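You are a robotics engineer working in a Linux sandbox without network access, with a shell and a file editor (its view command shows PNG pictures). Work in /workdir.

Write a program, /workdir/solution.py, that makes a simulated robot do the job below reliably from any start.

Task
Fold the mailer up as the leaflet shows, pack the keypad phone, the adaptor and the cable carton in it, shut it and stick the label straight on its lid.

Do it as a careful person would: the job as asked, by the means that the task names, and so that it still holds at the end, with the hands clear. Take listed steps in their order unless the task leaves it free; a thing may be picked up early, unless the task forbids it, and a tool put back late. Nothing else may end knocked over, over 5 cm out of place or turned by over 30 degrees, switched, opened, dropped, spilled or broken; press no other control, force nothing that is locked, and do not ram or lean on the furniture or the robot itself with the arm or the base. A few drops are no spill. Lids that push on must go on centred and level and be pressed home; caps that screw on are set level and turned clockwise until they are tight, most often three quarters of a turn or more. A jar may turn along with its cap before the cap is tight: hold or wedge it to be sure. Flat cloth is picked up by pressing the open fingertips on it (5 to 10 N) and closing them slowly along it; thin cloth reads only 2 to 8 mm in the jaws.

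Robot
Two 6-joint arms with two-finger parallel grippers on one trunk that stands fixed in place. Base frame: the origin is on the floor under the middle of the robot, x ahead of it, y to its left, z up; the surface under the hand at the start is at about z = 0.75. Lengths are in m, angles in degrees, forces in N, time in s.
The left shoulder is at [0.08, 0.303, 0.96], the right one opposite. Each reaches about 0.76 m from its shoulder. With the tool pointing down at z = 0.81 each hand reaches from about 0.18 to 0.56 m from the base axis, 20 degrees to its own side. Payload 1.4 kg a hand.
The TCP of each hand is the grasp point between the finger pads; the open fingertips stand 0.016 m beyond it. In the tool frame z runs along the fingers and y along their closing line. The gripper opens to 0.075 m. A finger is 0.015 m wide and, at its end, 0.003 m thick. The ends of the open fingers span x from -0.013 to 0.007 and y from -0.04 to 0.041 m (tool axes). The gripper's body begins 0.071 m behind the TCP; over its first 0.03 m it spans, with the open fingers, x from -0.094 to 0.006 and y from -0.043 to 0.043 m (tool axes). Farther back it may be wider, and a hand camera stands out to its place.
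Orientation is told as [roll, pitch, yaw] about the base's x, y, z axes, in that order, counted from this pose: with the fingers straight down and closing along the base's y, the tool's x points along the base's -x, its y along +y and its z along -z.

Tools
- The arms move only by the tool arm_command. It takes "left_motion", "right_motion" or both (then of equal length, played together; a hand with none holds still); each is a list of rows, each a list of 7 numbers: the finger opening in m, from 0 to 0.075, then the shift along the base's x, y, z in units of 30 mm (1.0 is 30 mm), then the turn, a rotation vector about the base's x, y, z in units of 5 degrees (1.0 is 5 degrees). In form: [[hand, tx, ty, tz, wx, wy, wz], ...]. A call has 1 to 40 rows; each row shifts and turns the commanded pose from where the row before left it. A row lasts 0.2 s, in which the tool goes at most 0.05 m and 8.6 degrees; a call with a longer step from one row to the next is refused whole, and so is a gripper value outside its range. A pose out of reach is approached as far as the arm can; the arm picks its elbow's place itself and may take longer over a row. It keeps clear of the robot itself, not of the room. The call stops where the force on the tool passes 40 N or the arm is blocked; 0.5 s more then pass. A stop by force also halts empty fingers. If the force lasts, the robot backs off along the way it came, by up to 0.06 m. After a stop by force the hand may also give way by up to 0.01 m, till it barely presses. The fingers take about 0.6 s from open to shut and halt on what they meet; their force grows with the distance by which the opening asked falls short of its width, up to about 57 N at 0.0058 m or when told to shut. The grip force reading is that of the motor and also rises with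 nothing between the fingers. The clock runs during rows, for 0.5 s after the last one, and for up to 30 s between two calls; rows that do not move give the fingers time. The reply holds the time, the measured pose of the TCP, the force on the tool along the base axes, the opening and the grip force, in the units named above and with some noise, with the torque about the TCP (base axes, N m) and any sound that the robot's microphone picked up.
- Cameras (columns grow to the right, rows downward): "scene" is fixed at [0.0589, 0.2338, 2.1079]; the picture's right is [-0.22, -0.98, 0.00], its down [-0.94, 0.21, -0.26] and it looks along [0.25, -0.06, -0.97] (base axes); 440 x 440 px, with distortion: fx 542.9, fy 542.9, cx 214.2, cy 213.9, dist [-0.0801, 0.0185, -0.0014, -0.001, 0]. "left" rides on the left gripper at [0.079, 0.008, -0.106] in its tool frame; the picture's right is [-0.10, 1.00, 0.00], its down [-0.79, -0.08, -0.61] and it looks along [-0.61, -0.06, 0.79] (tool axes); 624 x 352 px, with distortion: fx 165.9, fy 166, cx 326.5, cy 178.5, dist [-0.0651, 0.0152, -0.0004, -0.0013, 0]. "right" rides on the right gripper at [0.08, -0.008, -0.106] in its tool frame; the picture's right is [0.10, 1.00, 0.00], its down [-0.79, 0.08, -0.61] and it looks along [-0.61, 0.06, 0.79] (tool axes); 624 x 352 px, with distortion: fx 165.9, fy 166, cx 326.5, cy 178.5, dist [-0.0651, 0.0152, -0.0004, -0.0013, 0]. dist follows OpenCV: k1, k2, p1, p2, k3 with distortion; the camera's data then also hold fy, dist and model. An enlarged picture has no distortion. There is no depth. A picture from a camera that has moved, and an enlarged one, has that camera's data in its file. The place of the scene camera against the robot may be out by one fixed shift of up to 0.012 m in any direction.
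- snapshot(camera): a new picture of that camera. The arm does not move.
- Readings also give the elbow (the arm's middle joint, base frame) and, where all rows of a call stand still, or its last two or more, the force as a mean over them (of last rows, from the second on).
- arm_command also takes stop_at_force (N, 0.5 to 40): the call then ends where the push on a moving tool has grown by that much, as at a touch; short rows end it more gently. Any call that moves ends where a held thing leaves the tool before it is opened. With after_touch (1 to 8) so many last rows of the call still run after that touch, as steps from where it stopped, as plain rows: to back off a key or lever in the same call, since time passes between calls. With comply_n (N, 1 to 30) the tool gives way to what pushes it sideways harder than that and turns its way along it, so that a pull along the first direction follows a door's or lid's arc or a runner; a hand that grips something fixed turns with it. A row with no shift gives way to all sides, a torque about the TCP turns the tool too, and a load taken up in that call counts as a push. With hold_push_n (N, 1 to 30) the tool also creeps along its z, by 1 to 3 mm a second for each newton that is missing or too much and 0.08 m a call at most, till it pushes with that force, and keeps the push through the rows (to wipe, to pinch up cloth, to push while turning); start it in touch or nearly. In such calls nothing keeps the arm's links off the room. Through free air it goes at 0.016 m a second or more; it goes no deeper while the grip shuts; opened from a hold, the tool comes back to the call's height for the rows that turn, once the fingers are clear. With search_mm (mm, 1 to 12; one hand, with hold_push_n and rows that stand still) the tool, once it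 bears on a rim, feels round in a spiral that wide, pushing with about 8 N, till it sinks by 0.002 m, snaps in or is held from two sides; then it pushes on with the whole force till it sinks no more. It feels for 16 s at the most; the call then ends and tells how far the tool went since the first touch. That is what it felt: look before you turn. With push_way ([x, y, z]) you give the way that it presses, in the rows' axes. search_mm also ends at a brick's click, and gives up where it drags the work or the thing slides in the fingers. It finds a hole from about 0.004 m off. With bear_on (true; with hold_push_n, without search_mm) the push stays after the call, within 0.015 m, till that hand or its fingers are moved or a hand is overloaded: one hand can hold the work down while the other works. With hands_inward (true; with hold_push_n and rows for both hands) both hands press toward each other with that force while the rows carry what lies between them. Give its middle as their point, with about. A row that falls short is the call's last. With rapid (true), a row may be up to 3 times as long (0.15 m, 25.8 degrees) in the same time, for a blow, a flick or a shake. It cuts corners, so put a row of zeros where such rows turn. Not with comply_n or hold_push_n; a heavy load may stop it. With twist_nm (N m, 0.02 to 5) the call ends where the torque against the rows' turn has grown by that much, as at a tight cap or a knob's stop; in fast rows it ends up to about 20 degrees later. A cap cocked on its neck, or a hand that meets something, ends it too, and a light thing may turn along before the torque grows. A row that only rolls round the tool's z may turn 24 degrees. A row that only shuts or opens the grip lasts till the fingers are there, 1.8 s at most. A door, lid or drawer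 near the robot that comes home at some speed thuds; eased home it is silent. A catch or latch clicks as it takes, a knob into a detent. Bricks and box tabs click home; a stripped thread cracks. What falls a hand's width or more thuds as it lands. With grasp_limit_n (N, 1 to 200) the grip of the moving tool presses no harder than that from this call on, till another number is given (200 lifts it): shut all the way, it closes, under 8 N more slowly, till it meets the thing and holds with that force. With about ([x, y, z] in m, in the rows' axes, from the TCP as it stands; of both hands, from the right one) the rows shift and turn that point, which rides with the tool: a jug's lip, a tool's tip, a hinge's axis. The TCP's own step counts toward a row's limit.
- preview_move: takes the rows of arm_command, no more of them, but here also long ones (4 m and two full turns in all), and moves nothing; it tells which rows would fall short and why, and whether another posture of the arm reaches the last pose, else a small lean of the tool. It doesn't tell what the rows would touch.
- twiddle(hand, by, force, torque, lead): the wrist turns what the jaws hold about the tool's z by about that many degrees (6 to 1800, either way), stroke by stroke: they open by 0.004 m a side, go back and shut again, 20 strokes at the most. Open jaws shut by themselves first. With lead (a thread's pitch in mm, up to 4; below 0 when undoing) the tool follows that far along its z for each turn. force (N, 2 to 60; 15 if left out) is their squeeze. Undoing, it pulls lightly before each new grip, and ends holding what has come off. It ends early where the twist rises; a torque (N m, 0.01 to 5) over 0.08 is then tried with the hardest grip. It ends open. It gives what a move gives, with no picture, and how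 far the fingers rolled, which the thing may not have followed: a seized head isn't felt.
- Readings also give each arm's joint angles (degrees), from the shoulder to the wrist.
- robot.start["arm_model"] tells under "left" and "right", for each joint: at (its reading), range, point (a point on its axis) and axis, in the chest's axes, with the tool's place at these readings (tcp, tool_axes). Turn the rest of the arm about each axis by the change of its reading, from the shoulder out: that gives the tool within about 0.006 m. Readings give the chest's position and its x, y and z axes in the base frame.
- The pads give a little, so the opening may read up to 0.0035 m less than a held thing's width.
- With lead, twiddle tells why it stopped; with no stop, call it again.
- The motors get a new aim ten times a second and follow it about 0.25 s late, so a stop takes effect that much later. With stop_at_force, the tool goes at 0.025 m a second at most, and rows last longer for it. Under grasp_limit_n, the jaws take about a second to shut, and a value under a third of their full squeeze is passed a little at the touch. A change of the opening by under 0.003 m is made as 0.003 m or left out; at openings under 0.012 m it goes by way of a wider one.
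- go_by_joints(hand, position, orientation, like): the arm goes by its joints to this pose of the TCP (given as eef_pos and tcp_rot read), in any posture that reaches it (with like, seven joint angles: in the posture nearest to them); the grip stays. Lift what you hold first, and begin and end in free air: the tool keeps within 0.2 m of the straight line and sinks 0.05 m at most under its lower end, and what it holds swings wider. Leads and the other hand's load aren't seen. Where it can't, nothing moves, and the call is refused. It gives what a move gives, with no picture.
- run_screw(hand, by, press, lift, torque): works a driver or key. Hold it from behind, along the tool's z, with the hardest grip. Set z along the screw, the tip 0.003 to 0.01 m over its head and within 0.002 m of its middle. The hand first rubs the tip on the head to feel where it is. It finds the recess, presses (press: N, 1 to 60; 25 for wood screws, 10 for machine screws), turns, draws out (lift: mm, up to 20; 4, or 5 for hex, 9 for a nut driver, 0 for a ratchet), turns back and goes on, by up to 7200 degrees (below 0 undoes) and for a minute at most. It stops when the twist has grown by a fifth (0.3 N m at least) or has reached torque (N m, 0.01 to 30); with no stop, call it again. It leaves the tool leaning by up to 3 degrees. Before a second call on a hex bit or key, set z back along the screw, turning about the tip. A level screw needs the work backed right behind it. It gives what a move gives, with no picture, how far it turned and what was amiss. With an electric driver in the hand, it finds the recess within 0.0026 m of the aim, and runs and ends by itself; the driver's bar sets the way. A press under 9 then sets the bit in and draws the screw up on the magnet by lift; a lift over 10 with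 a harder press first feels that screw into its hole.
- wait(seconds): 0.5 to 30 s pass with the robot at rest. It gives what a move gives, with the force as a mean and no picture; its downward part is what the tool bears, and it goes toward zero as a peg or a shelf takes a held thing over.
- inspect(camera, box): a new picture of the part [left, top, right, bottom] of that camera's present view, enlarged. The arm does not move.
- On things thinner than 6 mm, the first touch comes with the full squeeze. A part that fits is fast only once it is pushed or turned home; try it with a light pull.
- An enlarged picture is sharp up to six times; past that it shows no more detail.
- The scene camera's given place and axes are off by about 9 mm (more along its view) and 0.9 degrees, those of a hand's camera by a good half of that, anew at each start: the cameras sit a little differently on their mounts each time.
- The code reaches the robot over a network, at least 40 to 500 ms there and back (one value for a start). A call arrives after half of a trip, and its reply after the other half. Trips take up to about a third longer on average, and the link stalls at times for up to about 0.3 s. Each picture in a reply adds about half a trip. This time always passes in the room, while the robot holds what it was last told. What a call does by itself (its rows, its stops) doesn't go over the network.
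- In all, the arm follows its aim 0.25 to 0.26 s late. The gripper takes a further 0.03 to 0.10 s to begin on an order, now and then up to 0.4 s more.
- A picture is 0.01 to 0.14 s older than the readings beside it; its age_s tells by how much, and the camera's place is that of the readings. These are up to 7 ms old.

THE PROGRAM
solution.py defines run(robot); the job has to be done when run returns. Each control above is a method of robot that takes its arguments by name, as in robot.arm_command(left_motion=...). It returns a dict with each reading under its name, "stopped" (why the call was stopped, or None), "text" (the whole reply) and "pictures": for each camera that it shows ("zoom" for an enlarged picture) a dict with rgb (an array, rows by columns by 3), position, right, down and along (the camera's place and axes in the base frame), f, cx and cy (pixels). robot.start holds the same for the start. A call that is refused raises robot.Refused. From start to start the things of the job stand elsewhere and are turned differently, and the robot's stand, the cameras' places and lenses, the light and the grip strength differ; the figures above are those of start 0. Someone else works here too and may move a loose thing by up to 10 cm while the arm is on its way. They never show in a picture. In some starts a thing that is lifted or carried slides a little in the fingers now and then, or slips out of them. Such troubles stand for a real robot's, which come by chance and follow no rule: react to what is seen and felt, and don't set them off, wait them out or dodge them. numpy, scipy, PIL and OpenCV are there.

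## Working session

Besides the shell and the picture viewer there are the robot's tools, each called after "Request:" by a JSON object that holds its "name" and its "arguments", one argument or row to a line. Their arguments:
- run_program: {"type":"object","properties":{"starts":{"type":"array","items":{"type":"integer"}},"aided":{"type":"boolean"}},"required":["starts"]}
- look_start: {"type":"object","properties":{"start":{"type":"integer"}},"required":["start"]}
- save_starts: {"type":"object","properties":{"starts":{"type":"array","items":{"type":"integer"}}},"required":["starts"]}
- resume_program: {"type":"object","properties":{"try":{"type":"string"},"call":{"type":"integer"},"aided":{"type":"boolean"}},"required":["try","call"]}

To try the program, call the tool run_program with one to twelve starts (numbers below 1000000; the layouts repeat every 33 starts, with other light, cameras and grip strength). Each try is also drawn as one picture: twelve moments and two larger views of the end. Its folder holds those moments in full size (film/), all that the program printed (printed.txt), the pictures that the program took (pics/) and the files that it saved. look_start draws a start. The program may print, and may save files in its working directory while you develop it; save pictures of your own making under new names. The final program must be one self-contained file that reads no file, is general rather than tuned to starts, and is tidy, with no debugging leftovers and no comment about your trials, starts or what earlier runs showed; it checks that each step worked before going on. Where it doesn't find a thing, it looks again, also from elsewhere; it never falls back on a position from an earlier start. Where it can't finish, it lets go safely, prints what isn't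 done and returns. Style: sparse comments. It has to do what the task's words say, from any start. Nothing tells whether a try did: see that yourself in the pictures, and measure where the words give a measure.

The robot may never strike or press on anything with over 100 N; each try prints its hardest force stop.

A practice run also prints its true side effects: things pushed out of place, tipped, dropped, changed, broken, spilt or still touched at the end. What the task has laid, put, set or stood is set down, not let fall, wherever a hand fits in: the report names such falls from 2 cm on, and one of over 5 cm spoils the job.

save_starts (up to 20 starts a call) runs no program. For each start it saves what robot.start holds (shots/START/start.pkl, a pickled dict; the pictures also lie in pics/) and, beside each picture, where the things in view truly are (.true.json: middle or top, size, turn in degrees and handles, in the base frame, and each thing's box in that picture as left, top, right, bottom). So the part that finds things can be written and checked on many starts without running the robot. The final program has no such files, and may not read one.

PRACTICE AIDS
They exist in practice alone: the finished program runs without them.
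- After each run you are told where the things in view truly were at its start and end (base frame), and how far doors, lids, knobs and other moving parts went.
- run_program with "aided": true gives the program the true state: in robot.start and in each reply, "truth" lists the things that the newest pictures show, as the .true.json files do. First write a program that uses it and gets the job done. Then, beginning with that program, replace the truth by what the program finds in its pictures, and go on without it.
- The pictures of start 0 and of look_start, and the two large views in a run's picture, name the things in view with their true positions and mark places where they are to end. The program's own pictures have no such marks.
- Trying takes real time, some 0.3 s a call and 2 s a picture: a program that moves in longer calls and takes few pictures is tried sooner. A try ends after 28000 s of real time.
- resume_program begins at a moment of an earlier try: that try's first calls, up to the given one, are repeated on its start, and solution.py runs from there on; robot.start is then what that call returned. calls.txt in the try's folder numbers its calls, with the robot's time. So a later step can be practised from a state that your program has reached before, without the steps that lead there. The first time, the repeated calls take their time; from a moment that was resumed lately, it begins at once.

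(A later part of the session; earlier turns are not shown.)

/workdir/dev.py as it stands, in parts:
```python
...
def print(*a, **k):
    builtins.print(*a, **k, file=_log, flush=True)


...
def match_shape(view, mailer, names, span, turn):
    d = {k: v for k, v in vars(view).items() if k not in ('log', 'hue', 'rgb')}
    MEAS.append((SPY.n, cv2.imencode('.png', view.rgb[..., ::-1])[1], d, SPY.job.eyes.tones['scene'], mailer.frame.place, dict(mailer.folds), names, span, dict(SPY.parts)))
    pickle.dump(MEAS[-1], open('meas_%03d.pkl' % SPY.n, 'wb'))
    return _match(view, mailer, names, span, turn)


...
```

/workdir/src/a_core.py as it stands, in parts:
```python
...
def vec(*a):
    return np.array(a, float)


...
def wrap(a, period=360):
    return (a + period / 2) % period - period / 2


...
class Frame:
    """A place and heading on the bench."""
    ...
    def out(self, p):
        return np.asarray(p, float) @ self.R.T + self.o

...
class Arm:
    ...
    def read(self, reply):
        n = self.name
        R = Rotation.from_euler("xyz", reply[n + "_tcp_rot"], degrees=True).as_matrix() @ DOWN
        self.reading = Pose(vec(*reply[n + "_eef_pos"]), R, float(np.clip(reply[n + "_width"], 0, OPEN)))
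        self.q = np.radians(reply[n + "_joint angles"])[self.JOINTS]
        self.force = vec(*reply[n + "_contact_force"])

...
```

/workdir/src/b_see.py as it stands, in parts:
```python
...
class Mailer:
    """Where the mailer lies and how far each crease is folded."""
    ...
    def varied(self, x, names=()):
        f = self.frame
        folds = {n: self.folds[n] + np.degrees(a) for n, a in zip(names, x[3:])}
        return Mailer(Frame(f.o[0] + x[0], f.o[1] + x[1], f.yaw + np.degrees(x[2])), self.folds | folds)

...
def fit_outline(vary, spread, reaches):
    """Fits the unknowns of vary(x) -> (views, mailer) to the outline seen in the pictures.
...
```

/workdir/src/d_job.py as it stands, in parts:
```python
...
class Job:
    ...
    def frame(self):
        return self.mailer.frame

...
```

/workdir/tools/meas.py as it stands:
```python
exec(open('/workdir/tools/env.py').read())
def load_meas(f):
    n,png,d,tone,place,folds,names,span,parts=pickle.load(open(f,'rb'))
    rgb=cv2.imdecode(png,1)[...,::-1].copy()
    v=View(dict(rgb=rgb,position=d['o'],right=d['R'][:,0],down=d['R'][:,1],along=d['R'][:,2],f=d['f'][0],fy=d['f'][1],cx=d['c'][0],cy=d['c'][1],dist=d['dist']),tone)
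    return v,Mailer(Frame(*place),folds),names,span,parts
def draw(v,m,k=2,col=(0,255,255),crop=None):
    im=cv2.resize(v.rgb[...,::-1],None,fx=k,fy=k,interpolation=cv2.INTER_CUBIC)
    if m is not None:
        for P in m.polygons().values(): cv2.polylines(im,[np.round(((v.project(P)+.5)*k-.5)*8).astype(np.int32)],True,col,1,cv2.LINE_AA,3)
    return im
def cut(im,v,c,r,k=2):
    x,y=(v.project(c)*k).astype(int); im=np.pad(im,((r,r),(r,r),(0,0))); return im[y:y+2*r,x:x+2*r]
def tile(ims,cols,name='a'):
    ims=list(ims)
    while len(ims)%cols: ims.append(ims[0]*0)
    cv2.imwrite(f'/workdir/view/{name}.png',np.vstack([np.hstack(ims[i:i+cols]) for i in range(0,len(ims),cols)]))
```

```bash
cd /workdir; cat tools/env.py; for s in 12 131 3 8 10 22 7 17; do echo -n "$s: "; ls runs/088_start$s/meas_*.pkl | sed 's/.*meas_//;s/.pkl//' | tr '\n' ' '; echo; grep '####' runs/088_start$s/log.txt | grep call | awk '{printf "%s:%s ", $2,$4}'; echo; done
```

```text
import sys,pickle,time,glob; sys.path.insert(0,'/workdir/tools')
exec(''.join(open(f).read() for f in sorted(glob.glob('/workdir/src/*.py'))))
np.set_printoptions(precision=3,suppress=True,linewidth=200)
START=pickle.load(open('/workdir/shots/22/start.pkl','rb'))
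12: 146 202 214 215 239 243 249 251 253 255 257 259 327 328 359 360 365 366 444 445 483 484 506 507 527 528 
survey:21 make_room:77 place_blank:137 fold_ends:202 fold_left_ears:264 fold_right_ears:296 fold_left_side:321 fold_right_side:366 pack_all:445 fold_flaps:507 shut:528 stick_label:566 
131: 091 148 154 178 182 188 190 192 194 196 238 239 278 309 310 315 316 412 413 447 448 472 473 493 
survey:21 make_room:21 place_blank:82 fold_ends:148 fold_left_ears:201 fold_right_ears:231 fold_left_side:272 fold_right_side:316 pack_all:413 fold_flaps:473 shut:493 stick_label:535 
3: 086 141 147 171 175 181 183 185 233 266 267 299 300 305 306 384 385 395 396 429 430 453 454 478 479 
survey:21 make_room:21 place_blank:78 fold_ends:141 fold_left_ears:190 fold_right_ears:226 fold_left_side:260 fold_right_side:306 pack_all:385 fold_flaps:454 shut:479 
8: 111 121 179 187 211 215 221 223 225 316 317 
survey:21 make_room:43 place_blank:104 fold_ends:179 fold_left_ears:230 fold_right_ears:261 fold_left_side:286 fold_right_side:317 FAIL:Traceback 
10: 132 189 201 202 226 230 239 241 243 245 247 314 346 347 414 415 455 456 479 480 501 502 
survey:21 make_room:64 place_blank:123 fold_ends:189 fold_left_ears:252 fold_right_ears:282 fold_left_side:308 fold_right_side:347 pack_all:415 fold_flaps:480 shut:502 stick_label:541 
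22: 081 138 150 151 152 176 180 187 189 191 193 195 288 289 
survey:21 make_room:21 place_blank:72 fold_ends:138 fold_left_ears:200 fold_right_ears:230 fold_left_side:257 fold_right_side:289 FAIL:Traceback 
7: 124 183 198 199 200 224 228 234 236 238 240 242 286 287 
survey:21 make_room:63 place_blank:115 fold_ends:183 fold_left_ears:247 fold_right_ears:279 FAIL:Traceback 
17: 138 149 206 212 236 240 241 249 251 253 255 257 259 
survey:21 make_room:44 place_blank:126 fold_ends:206 fold_left_ears:264 fold_right_ears:299 FAIL:Traceback 
```

```bash
cd /workdir; cat tools/opt.py; cat tools/smoke.py tools/smoke_stubs.py
```

```text
exec(open('/workdir/tools/chk.py').read())
from scipy.spatial import ConvexHull
import functools, itertools
HULL={n:ConvexHull(Mailer.outline(n)[:,:2]).equations for n in Mailer.PANELS}
@functools.lru_cache(None)
def hp(w):
    P,t=hand_points(w); return P,t=='tip',np.isin(t,('tip','fin'))
def short(name): return ''.join(x[0] for x in name.split()[:-1])+name.split()[-1]
def capsule(a,b,r):
    ax=unit(b-a); e=unit(cross(ax,vec(.3,.5,.81))); f=cross(ax,e); n=int(np.linalg.norm(b-a)/.012)+2
    return [a+(b-a)*s+k*r*(cos(t)*e+sin(t)*f) for s in np.linspace(0,1,n) for t in range(0,360,30) for k in ((1,.5) if s in (0,1) else (1,))]
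def arm_points(hand,q):
    _,_,J,pts=ARMS[hand].forward(q); ax=J[3:].T
    return np.array(capsule(pts[4]-.005*ax[4],pts[4]+.058*ax[4],.036)+capsule(pts[3]-.042*ax[3],pts[3]+.042*ax[3],.035)+capsule(pts[3],pts[4],.03)+capsule(pts[2],pts[3],.04))
def whole(hand,pose,q=None):
    return np.r_[world(pose)[0],arm_points(hand,ik(hand,pose,q)[0])]
def apart2(l,r):
    from scipy.spatial import cKDTree
    return int(1000*cKDTree(whole('left',l)).query(whole('right',r))[0].min())
def gaps(pose,mailer,things=True,arm=None):
    """name -> (tip, finger, rest) clearance in mm; negative = passes through"""
    P,tip,fin=hp(round(pose.w,3)); P=P@pose.R.T+pose.p; out={}
    if arm is not None:
        A=arm_points(*arm); P=np.r_[P,A]; tip=np.r_[tip,np.zeros(len(A),bool)]; fin=np.r_[fin,np.zeros(len(A),bool)]
    def note(n,d): out[n]=(d[tip].min()*1e3,d[fin&~tip].min()*1e3,d[~fin].min()*1e3)
    note('bench',P[:,2]-BENCH)
    if things:
        Q=mailer.frame.into(P); note('THINGS',np.where((Q[:,1]>np.where(abs(Q[:,0])<.06,.235,.15))|(Q[:,0]>.28),Q[:,2]-.024,1.)); note('FEEDER',np.maximum(Q[:,2]-.077,np.minimum(Q[:,1]+.25,np.maximum(Q[:,1]+.165,.088-Q[:,0]))))
    for name,(R,tt) in (mailer._pl if hasattr(mailer,'_pl') else mailer.__dict__.setdefault('_pl',mailer.placements())).items():
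        Q=(P-tt)@R; e=(Q[:,:2]@HULL[name][:,:2].T+HULL[name][:,2]).max(1); z=Q[:,2]-.0015; dz=abs(z)-.0015
        d=np.where(e>0,np.hypot(e,np.maximum(dz,0)),dz)
        inside=(e<0)&(dz<.02)
        if inside.any() and z[inside].min()<0<z[inside].max() and d.min()<.003:
            side=1 if z[inside].max()>-z[inside].min() else -1
            d=np.where(inside&(z*side<0),-np.minimum(abs(z)+.0015,-e),d)
        note(short(name),d)
    return out
def reach(hand,poses):
    q=None;worst=0;Q=[]
    for p in poses:
        q,miss=ik(hand,p,q);worst=max(worst,miss);Q.append(np.degrees(q))
    return worst,np.array(Q)
def show(hand,poses,mailers,tags=None,limit=8):
    q=None
    for k,(p,m) in enumerate(zip(poses,mailers)):
        q,miss=ik(hand,p,q)
        print(tags[k] if tags is not None else k,np.round(np.degrees(q)).astype(int),'MISS %.0f'%(miss*1000) if miss>.001 else '','DECK %.0f'%(deck(p)*1000) if deck(p)<0.005 else '',
              ' '.join('%s:%s'%(n,'/'.join('%.0f'%x if x<limit else '' for x in g)) for n,g in gaps(p,m,arm=(hand,q)).items() if min(g)<limit))

TRAY={'front':89,'back':88}
for h in HANDS: TRAY|={f'{h} outer':90,f'{h} top':84,f'{h} inner':96,f'{h} front ear':90,f'{h} back ear':90}
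def tray(x=.41,y=.05,yaw=0,**k):
    j=job(x,y,yaw); j.mailer.folds|=TRAY|{a.replace('_',' '):b for a,b in k.items()}; return j
def MM(j,**k): return Mailer(j.frame,j.mailer.folds|{a.replace('_',' '):b for a,b in k.items()})
"""Runs solution.py (dev build) against a kinematic fake robot: catches Python errors only."""
import sys, os, pickle, copy, time, builtins
import numpy as np
from scipy.spatial.transform import Rotation as Rot
os.makedirs('/tmp/smoke', exist_ok=True); os.chdir('/tmp/smoke')
G = {'__name__': 'solution'}
exec(compile(open('/workdir/solution.py').read(), 'solution.py', 'exec'), G)
RUN = '/workdir/runs/' + (sys.argv[1] if len(sys.argv) > 1 else '087_start131'); N = int(RUN.split('start')[1]) % 33
START = pickle.load(open('/workdir/shots/%d/start.pkl' % N, 'rb'))
import json, glob, cv2
def load(f): return json.load(open(f[:-4] + '.json')) | {'rgb': cv2.imread(f)[..., ::-1].copy()}
START['pictures']['scene'] = load(sorted(glob.glob(RUN + '/pics/*_scene.png'))[1])
class Fake:
    class Refused(Exception): pass
    def __init__(s):
        s.start = dict(START); s.t = 0.0
        s.truth = json.load(open(glob.glob('/workdir/shots/%d/pics/*scene.true.json' % N)[0]))
        s.truth = s.truth if isinstance(s.truth, list) else list(s.truth.values())[0]
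        s.start['truth'] = s.truth
        s.arm = {h: G['Arm'](h, START) for h in G['HANDS']}
        s.pose = {h: copy.deepcopy(a.reading) for h, a in s.arm.items()}; s.first = dict(s.pose); s.rows = 0; s.calls = 0; s.pics = 0
    def reply(s, **k):
        r = dict(clock=s.t, stopped=None, text='clock: 0\nheard: click, click' if s.clicking else 'clock: 0', pictures={}, truth=s.truth)
        for h, a in s.arm.items():
            p = s.pose[h]; a.q, miss = a.inverse(p, a.q)
            r[h + '_eef_pos'] = p.p.tolist(); r[h + '_tcp_rot'] = Rot.from_matrix(p.R @ G['DOWN']).as_euler('xyz', degrees=True).tolist()
            r[h + '_width'] = max(p.w, s.width); q = np.zeros(7); q[a.JOINTS] = np.degrees(a.q); r[h + '_joint angles'] = q.tolist()
            r[h + '_contact_force'] = [0, 0, 0]; r[h + '_grasp_force'] = 20.0; r[h + '_torque'] = [0, 0, 0]
        return r | k
    clicking = False; width = 0.003
    def arm_command(s, **k):
        s.calls += 1; n = set()
        s.clicking = k.get('grasp_limit_n') == 8
        for h in s.arm:
            rows = k.get(h + '_motion')
            if rows is None: continue
            json.dumps(rows, allow_nan=False); assert 1 <= len(rows) <= 40; n.add(len(rows))
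            for w, *d in rows:
                d = np.array(d); assert 0 <= w <= .075 and np.linalg.norm(d[:3]) * .03 <= .05 and np.linalg.norm(d[3:]) * 5 <= 8.6
                p = s.pose[h]; s.pose[h] = G['Pose'](p.p + .03 * d[:3], G['expm'](np.radians(5 * d[3:])) @ p.R, w)
                s.arm[h].q, _ = s.arm[h].inverse(s.pose[h], s.arm[h].q)
        assert len(n) == 1; s.rows += max(n); s.t += .2 * max(n) + .8
        return s.reply()
    def preview_move(s, **k): return dict(text='ok', stopped=None)
    def wait(s, seconds): s.t += seconds; return s.reply()
    def pic(s, camera):
        p = dict(START['pictures'][camera])
        if camera in s.arm:
            a, b = s.first[camera], s.pose[camera]; T = b.R @ a.R.T
            p['position'] = b.p + T @ (np.array(p['position']) - a.p)
            for k in ('right', 'down', 'along'): p[k] = T @ np.array(p[k])
        return p
    def snapshot(s, camera): s.pics += 1; s.t += .5; return s.reply(pictures={camera: s.pic(camera)})
    def inspect(s, camera, box):
        s.pics += 1; s.t += .5; p = s.pic(camera); l, t, r, b = box; H, W = p['rgb'].shape[:2]
        assert 0 <= l < r <= W and 0 <= t < b <= H, box
        k = max(H, W) / max(r - l, b - t)
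        p['rgb'] = cv2.resize(p['rgb'][t:b, l:r], None, fx=k, fy=k); p['f'] *= k; p['fy'] = p.get('fy', p['f'] / k) * k
        p['cx'] = (p['cx'] - l + .5) * k - .5; p['cy'] = (p['cy'] - t + .5) * k - .5
        return s.reply(pictures={'zoom': p})
def force(owner, name, result, run=True):
    f = owner[name] if isinstance(owner, dict) else getattr(owner, name)
    def g(*a, **k):
        try: r = f(*a, **k) if run else None
        except G['Trouble']: r = None
        return result(r, *a, **k)
    owner.__setitem__(name, g) if isinstance(owner, dict) else setattr(owner, name, g)
exec(open('/workdir/tools/smoke_stubs.py').read())
robot = Fake(); t0 = time.time()
G['run'](robot)
print('calls', robot.calls, 'rows', robot.rows, 'pics', robot.pics, 'sim t %.0f' % robot.t, 'real %.0f' % (time.time() - t0))
if os.path.exists('log.txt'): os.system('grep -E -A12 "#### (FAIL|extra)" log.txt; grep "^#### " log.txt')
Job, Packer, Thing, Mailer, Frame, Worker, Eyes = (G[n] for n in 'Job Packer Thing Mailer Frame Worker Eyes'.split())
if 'FAILED' in G: G['FAILED'].clear()
force(Job, 'measure', lambda r, j, *n, **k: (Mailer(j.frame, j.mailer.folds | ({'back': 87} if j.mailer.folds['back'] > 50 else {})), .9))
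force(Eyes, 'calibrate', lambda r, e, s, t, m: (m, np.zeros(3)), run=False)
_find = Job.find_blank
def find(j):
    if j.room is None: _find(j)
Job.find_blank = find
def dragged(r, j, frames):
    if r: j.mailer.frame = frames[-1]
    return r
force(Job, 'drag', dragged)
force(Thing, 'in_place', lambda r, *a: True)
force(Packer, 'holds', lambda r, *a: True)
force(Packer, 'spot', lambda r, j, t, *a: t.frame or r)
_fit = G['fit_label']
G['fit_label'] = lambda view, frame, z, spread, reaches: _fit(view, frame, z, spread, reaches) if len(reaches) == 3 else (frame, z, 1.0)
```

```bash
cd /workdir; cat > /tmp/a.py <<'E'
exec(open('/workdir/tools/meas.py').read())
fs=['12/meas_365','12/meas_444','12/meas_483','12/meas_506','12/meas_527','131/meas_412','131/meas_447','131/meas_472','131/meas_493','10/meas_479','10/meas_501','3/meas_453']
ims=[]
for f in fs:
    v,m,names,span,parts=load_meas('/workdir/runs/088_start'+f+'.pkl')
    print(f,v.rgb.shape,v.f)
    ims.append(cut(draw(v,None),v,m.frame.out((0.02,0,.05)),200))
tile(ims,4)
E
python3 /tmp/a.py
```

```text
12/meas_365 (440, 440, 3) [1140.3 1140.3]
12/meas_444 (440, 440, 3) [1140.3 1140.3]
12/meas_483 (440, 440, 3) [1140.3 1140.3]
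12/meas_506 (440, 440, 3) [1140.3 1140.3]
12/meas_527 (440, 440, 3) [1140.3 1140.3]
131/meas_412 (440, 440, 3) [852.4 852.4]
131/meas_447 (440, 440, 3) [852.4 852.4]
131/meas_472 (440, 440, 3) [852.4 852.4]
131/meas_493 (440, 440, 3) [852.4 852.4]
10/meas_479 (440, 440, 3) [845. 845.]
10/meas_501 (440, 440, 3) [845. 845.]
3/meas_453 (440, 440, 3) [856.8 856.8]
```

View /workdir/view/a.png

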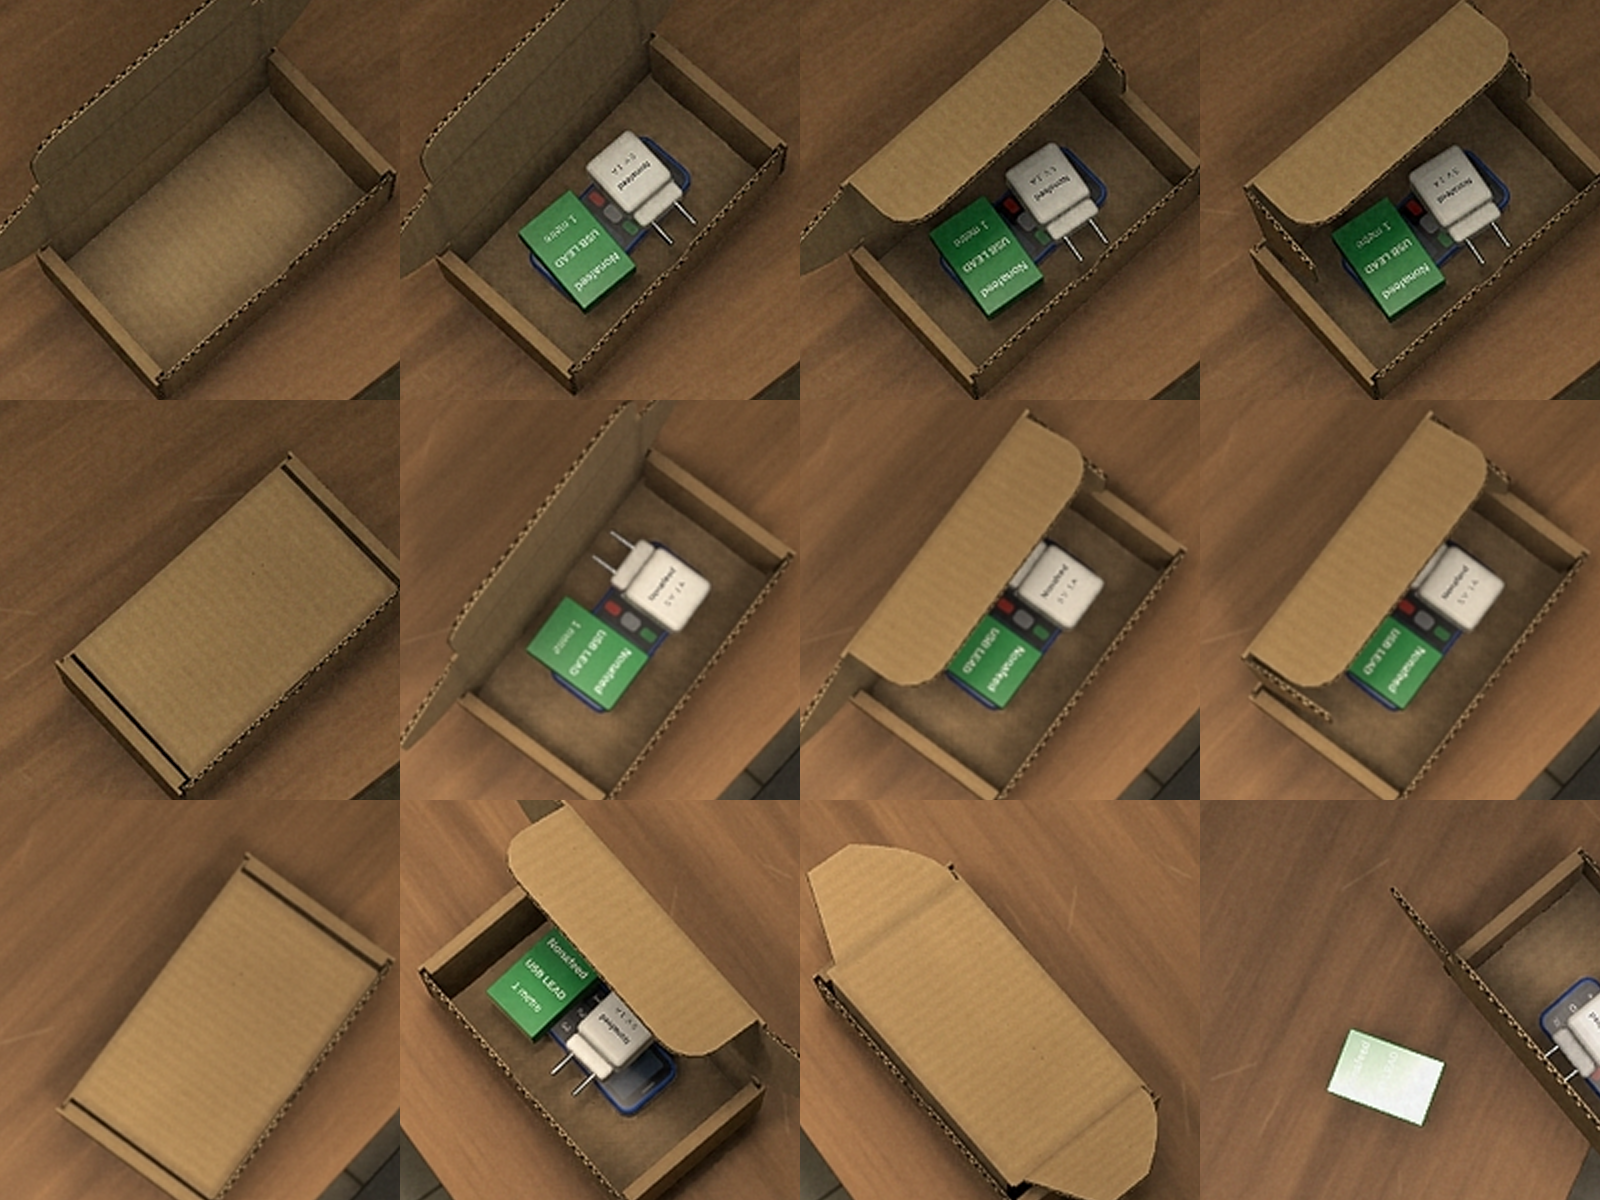

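```bash
cd /workdir; cat > tools/t_track.py <<'E'
exec(open('/workdir/tools/meas.py').read())
import os
def cases(pattern='088_start*'):
    for d in sorted(glob.glob('/workdir/runs/'+pattern)):
        marks=[(int(l.split()[3]),l.split()[1]) for l in open(d+'/log.txt') if l.startswith('#### ') and ' call ' in l]
        last=None
        for f in sorted(glob.glob(d+'/meas_*.pkl')):
            n=int(f[-7:-4]); stage=next((s for k,s in marks if k>=n),'after')
            yield d.split('start')[1],n,stage,f
def truth_frame(parts):
    m=parts['mailer']; return Frame(*m['centre'][:2],wrap(m['yaw']+90))
def nows(parts): return {k[7:]:v['now'] for k,v in parts.items() if 'now' in v}
def meas(v,m,names,span):
    rough=match_shape(v,m,names,span,400*span)
    x,_,share=fit_outline(lambda x:([v],rough.varied(x,names)),vec(.02,.02,.1,*[.2]*len(names)),(8,5,3,3))
    return rough,rough.varied(x,names),share
E
cat > /tmp/a.py <<'E'
exec(open('/workdir/tools/t_track.py').read())
t0=time.time()
for s,n,stage,f in cases():
    v,m,names,span,parts=load_meas(f)
    if span>.05 or stage in('fold_left_ears',) and n%2: continue
    rough,got,share=meas(v,m,names,span); T=truth_frame(parts)
    def e(m): return '%s %.1f'%(np.round((T.o-m.frame.o)[:2]*1000).astype(int),wrap(T.yaw-m.frame.yaw))
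    print(s,n,stage[:14],'prior',e(m),'rough',e(rough),'fit',e(got),'%.2f'%share,{k:round(got.folds[k]) for k in names})
print(time.time()-t0)
E
python3 /tmp/a.py
```

```text
1 135 fold_ends prior [4 4] 0.3 rough [4 4] 0.3 fit [4 4] 0.2 0.92 {}
1 165 fold_ends prior [7 0] 2.2 rough [3 3] 0.2 fit [4 4] 0.3 0.88 {}
1 196 fold_ends prior [6 0] 1.3 rough [4 5] -0.1 fit [4 4] 0.0 0.89 {}
1 209 fold_ends prior [2 4] 0.0 rough [4 6] -0.6 fit [4 4] -0.1 0.89 {}
1 267 fold_ends prior [-57 -26] 19.9 rough [17  7] 4.3 fit [4 3] 0.5 0.66 {'front': 47, 'back': 77, 'lid': -4}
1 308 fold_left_ears prior [-80 -69] 36.0 rough [ 61 -55] 20.4 fit [ 60 -50] 19.4 0.17 {'back': 142}
10 132 fold_ends prior [ 3 -1] -0.4 rough [ 3 -1] -0.4 fit [ 3 -1] -0.5 0.87 {}
10 189 fold_ends prior [ 0 -5] 0.5 rough [ 2 -3] 0.5 fit [ 2 -1] 0.5 0.82 {'front': 47, 'back': 74, 'lid': 2}
10 202 fold_left_ears prior [ 3 -1] 0.3 rough [ 3 -1] 0.3 fit [ 3 -1] 0.2 0.71 {'back': 70}
10 226 fold_left_ears prior [ 3 -1] 0.2 rough [ 3 -1] 0.2 fit [ 3 -1] 0.3 0.76 {'back': 54}
10 230 fold_left_ears prior [ 3 -1] 0.3 rough [ 3 -1] 0.3 fit [ 3 -1] 0.3 0.68 {'back': 74}
10 314 fold_right_sid prior [2 1] -1.0 rough [ 4 -1] -0.4 fit [ 4 -2] -0.6 0.43 {}
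10 346 fold_right_sid prior [ 8 -2] 0.4 rough [ 3 -5] 0.4 fit [-1 -8] 0.8 0.27 {}
10 414 pack_all prior [ 11 -21] -3.6 rough [ 1 -4] -1.0 fit [ 0 -5] -0.3 0.30 {}
10 455 fold_flaps prior [ 13 -10] 2.4 rough [ 1 -4] -1.0 fit [ 1 -4] 0.3 0.20 {}
10 479 fold_flaps prior [  6 -12] 0.4 rough [ 2 -5] -0.8 fit [ 2 -7] 0.1 0.25 {'tuck': 35}
10 501 shut prior [  0 -14] 0.4 rough [ 3 -6] 0.4 fit [ 2 -5] 0.2 0.22 {}
12 146 fold_ends prior [ 4 -3] -0.7 rough [ 4 -3] -0.7 fit [ 5 -3] -0.8 0.91 {}
12 202 fold_ends prior [ 3 -6] 0.2 rough [ 4 -4] -0.4 fit [ 5 -3] -0.5 0.83 {'front': 49, 'back': 78, 'lid': 0}
12 214 fold_left_ears prior [ 7 -6] -1.0 rough [-1 -3] -1.0 fit [-1 -3] -1.7 0.43 {}
12 327 fold_right_sid prior [ 6 -4] -1.0 rough [11 -2] -2.4 fit [11 -3] -2.3 0.26 {}
12 359 fold_right_sid prior [ 7 -1] 0.0 rough [13 -2] -1.2 fit [13 -1] -1.0 0.23 {}
12 365 fold_right_sid prior [11 -3] 0.0 rough [7 0] -0.6 fit [4 0] -1.8 0.25 {}
12 444 pack_all prior [18 -6] 5.0 rough [ 1 -3] -0.4 fit [-3 -1] 0.9 0.22 {}
12 483 fold_flaps prior [  8 -10] 1.0 rough [3 0] -1.6 fit [ 3 -1] -0.8 0.29 {}
12 506 fold_flaps prior [  6 -11] 0.0 rough [4 0] -1.4 fit [ 4 -1] -1.0 0.31 {'tuck': 89}
12 527 shut prior [  0 -10] 1.0 rough [4 0] -0.2 fit [ 4 -1] -0.6 0.31 {}
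13 84 fold_ends prior [2 0] -0.2 rough [ 0 -1] -0.2 fit [1 0] -0.1 0.75 {}
13 140 fold_ends prior [-2 -4] -0.1 rough [2 0] -0.1 fit [2 0] -0.3 0.82 {'front': 47, 'back': 77, 'lid': 0}
13 150 fold_left_ears prior [34 29] 12.0 rough [-2 -1] -0.6 fit [2 0] -0.1 0.38 {}
13 152 fold_left_ears prior [34 29] 12.0 rough [4 0] 0.0 fit [ 2 -1] -0.1 0.68 {'back': 70}
13 176 fold_left_ears prior [  5 -19] -3.1 rough [ 3 -3] 0.1 fit [ 2 -1] -0.1 0.68 {'back': 68}
13 180 fold_left_ears prior [-23 -13] 10.9 rough [ 0 -1] -0.5 fit [ 1 -1] -0.5 0.65 {'back': 76}
13 186 fold_left_ears prior [20  6] 47.5 rough [106  11] 31.9 fit [101   5] 29.3 0.05 {'back': 82}
13 188 fold_left_ears prior [18 10] 50.5 rough [106  30] 34.9 fit [93 19] 30.9 0.06 {'back': 80}
13 190 fold_left_ears prior [18 11] 51.5 rough [107  29] 35.9 fit [95 17] 30.4 0.05 {'back': 86}
13 192 fold_left_ears prior [18 11] 51.5 rough [107  29] 35.9 fit [93 20] 33.4 0.05 {'back': 82}
13 194 fold_left_ears prior [18 11] 51.5 rough [107  29] 35.9 fit [95 18] 31.0 0.06 {'back': 83}
131 91 fold_ends prior [-5  3] 1.0 rough [-5  3] 1.0 fit [-5  3] 0.9 0.94 {}
131 148 fold_ends prior [-4 -2] 0.9 rough [-6  3] 0.9 fit [-5  3] 0.8 0.81 {'front': 49, 'back': 79, 'lid': 0}
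131 154 fold_left_ears prior [0 6] 0.8 rough [-4  3] 0.8 fit [-5  3] 0.5 0.67 {'back': 75}
131 178 fold_left_ears prior [-4  2] -0.5 rough [-5  4] 0.3 fit [-5  3] 0.2 0.71 {'back': 59}
131 182 fold_left_ears prior [-5  3] 0.2 rough [-7  2] 0.2 fit [-5  3] 0.2 0.64 {'back': 79}
131 188 fold_left_ears prior [-4  3] 0.2 rough [-4  3] 0.2 fit [-4  3] 0.2 0.73 {'back': 79}
131 190 fold_left_ears prior [-4  3] 0.2 rough [-6  2] 0.4 fit [-4  3] 0.2 0.67 {'back': 82}
131 192 fold_left_ears prior [-4  3] 0.2 rough [-4  3] 0.2 fit [-4  3] 0.2 0.67 {'back': 86}
131 194 fold_left_ears prior [-4  3] 0.2 rough [-4  3] 0.2 fit [-4  3] 0.2 0.65 {'back': 86}
131 196 fold_left_ears prior [-4  3] 0.2 rough [-4  3] 0.2 fit [-4  3] 0.2 0.66 {'back': 86}
131 238 fold_left_side prior [-4  1] 0.0 rough [-9  3] 0.0 fit [-8  3] -0.3 0.42 {}
131 278 fold_right_sid prior [-2  4] 0.0 rough [-4  2] 0.0 fit [-4  4] 0.2 0.49 {}
131 309 fold_right_sid prior [-3  7] 1.0 rough [  5 -17] 0.4 fit [  7 -16] -0.5 0.24 {}
131 315 fold_right_sid prior [1 5] 1.0 rough [-3  5] 0.4 fit [-3  5] 0.7 0.39 {}
131 412 pack_all prior [-7  7] 1.0 rough [-5  5] 1.0 fit [-4  4] 0.9 0.31 {}
131 447 fold_flaps prior [-3  9] 1.0 rough [-5  4] 0.4 fit [-5  4] 0.5 0.38 {}
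131 472 fold_flaps prior [-4  9] 1.0 rough [-6  4] 1.0 fit [-5  4] 0.9 0.29 {'tuck': 65}
131 493 shut prior [-11  11] 1.0 rough [-6  5] 0.2 fit [-6  4] 0.1 0.46 {}Traceback (most recent call last):
  File "/tmp/a.py", line 3, in <module>
    for s,n,stage,f in cases():
                       ~~~~~^^
  File "<string>", line 5, in cases
ValueError: invalid literal for int() with base 10: 'Traceback'
```

```bash
cd /workdir; sed -i "s/if l.startswith('#### ') and ' call ' in l/if l.startswith('#### ') and l.split()[2:3]==['call']/" tools/t_track.py; cat >> tools/t_track.py <<'E'
GAUGE={}
def gauge(s,pattern='088'):
    if s not in GAUGE:
        f=next(f for a,n,st,f in cases(pattern+'_start'+s)); v,m,names,span,parts=load_meas(f)
        got=meas(v,m,names,span)[1]; T=truth_frame(parts); GAUGE[s]=T.place-got.frame.place
    return GAUGE[s]
def true_mailer(s,m,parts,pattern='088'):
    return Mailer(Frame(*(truth_frame(parts).place-gauge(s,pattern))),m.folds)
E
cat > /tmp/a.py <<'E'
exec(open('/workdir/tools/t_track.py').read())
fs=['12/meas_365','12/meas_483','12/meas_527','131/meas_412','10/meas_346','131/meas_309']
ims=[]
for f in fs:
    v,m,names,span,parts=load_meas('/workdir/runs/088_start'+f+'.pkl')
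    m=true_mailer(f.split('/')[0],m,parts); print(f,nows(parts),{k:round(a) for k,a in m.folds.items() if a})
    k=3 if v.f[0]<1000 else 2
    ims.append(cut(draw(v,m,k),v,m.frame.out((0.02,0,.05)),300,k))
tile(ims,3)
E
python3 /tmp/a.py
```

```text
12/meas_365 {'front wall': 89.1, 'left front ear': 89.5, 'right front ear': 89.5, 'left outer wall': 89.6, 'right outer wall': 89.6, 'back wall': 89.1, 'left wall top': 82.5, 'right wall top': 81.5, 'right inner wall': 97.7, 'left back ear': 89.5, 'left inner wall': 96.8, 'left lid wing': 1.2, 'lid': 0.8, 'right back ear': 89.5, 'tuck flap': -0.4, 'right lid wing': 0.0} {'front': 89, 'back': 88, 'left front ear': 90, 'left back ear': 90, 'left outer': 90, 'left top': 81, 'left inner': 99, 'right front ear': 90, 'right back ear': 90, 'right outer': 90, 'right top': 81, 'right inner': 99}
12/meas_483 {'front wall': 91.1, 'left front ear': 89.5, 'right front ear': 89.5, 'left outer wall': 89.6, 'right outer wall': 89.6, 'back wall': 89.2, 'left wall top': 85.6, 'right wall top': 81.7, 'right inner wall': 97.6, 'left back ear': 89.5, 'left inner wall': 93.7, 'left lid wing': 1.1, 'lid': -1.2, 'right back ear': 89.5, 'tuck flap': 68.1, 'right lid wing': 93.6} {'front': 89, 'back': 88, 'tuck': 64, 'left front ear': 90, 'left back ear': 90, 'left outer': 90, 'left top': 81, 'left inner': 99, 'right front ear': 90, 'right back ear': 90, 'right outer': 90, 'right top': 81, 'right inner': 99, 'right wing': 92}
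12/meas_527 {'front wall': 89.2, 'left front ear': 89.5, 'right front ear': 89.5, 'left outer wall': 89.6, 'right outer wall': 89.6, 'back wall': 91.1, 'left wall top': 85.7, 'right wall top': 81.8, 'right inner wall': 97.5, 'left back ear': 89.5, 'left inner wall': 93.7, 'left lid wing': 90.2, 'lid': 91.4, 'right back ear': 89.5, 'tuck flap': 88.2, 'right lid wing': 93.5} {'front': 89, 'back': 90, 'lid': 90, 'tuck': 90, 'left front ear': 90, 'left back ear': 90, 'left outer': 90, 'left top': 81, 'left inner': 99, 'left wing': 90, 'right front ear': 90, 'right back ear': 90, 'right outer': 90, 'right top': 81, 'right inner': 99, 'right wing': 90}
131/meas_412 {'right front ear': 89.5, 'front wall': 89.3, 'right outer wall': 89.6, 'right wall top': 83.0, 'right inner wall': 96.3, 'left front ear': 89.5, 'right back ear': 89.5, 'left outer wall': 89.7, 'back wall': 89.1, 'left inner wall': 100.4, 'left wall top': 78.8, 'left back ear': 89.5, 'left lid wing': 1.1, 'lid': -0.6, 'right lid wing': 0.0, 'tuck flap': -1.4} {'front': 89, 'back': 88, 'left front ear': 90, 'left back ear': 90, 'left outer': 90, 'left top': 81, 'left inner': 99, 'right front ear': 90, 'right back ear': 90, 'right outer': 90, 'right top': 81, 'right inner': 99}
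10/meas_346 {'left front ear': 89.5, 'right inner wall': 96.6, 'right wall top': 82.7, 'front wall': 88.9, 'left outer wall': 89.6, 'left wall top': 81.4, 'left inner wall': 97.9, 'right outer wall': 89.6, 'right back ear': 89.5, 'left back ear': 89.5, 'back wall': 88.9, 'right front ear': 89.5, 'left lid wing': 1.1, 'right lid wing': 0.0, 'lid': 0.4, 'tuck flap': 0.1} {'front': 89, 'back': 88, 'left front ear': 90, 'left back ear': 90, 'left outer': 90, 'left top': 81, 'left inner': 99, 'right front ear': 90, 'right back ear': 90, 'right outer': 90, 'right top': 81, 'right inner': 99}
131/meas_309 {'right front ear': 89.5, 'front wall': 88.9, 'right outer wall': 89.6, 'right wall top': 83.0, 'right inner wall': 96.3, 'left front ear': 89.5, 'right back ear': 89.5, 'left outer wall': 90.0, 'back wall': 88.9, 'left inner wall': 100.8, 'left wall top': 79.6, 'left back ear': 89.5, 'left lid wing': 1.2, 'lid': 0.5, 'right lid wing': 0.1, 'tuck flap': -0.6} {'front': 86, 'back': 86, 'lid': 0, 'left front ear': 90, 'left back ear': 90, 'left outer': 90, 'left top': 81, 'left inner': 99, 'right front ear': 90, 'right back ear': 90, 'right outer': 90, 'right top': 81, 'right inner': 99}
```

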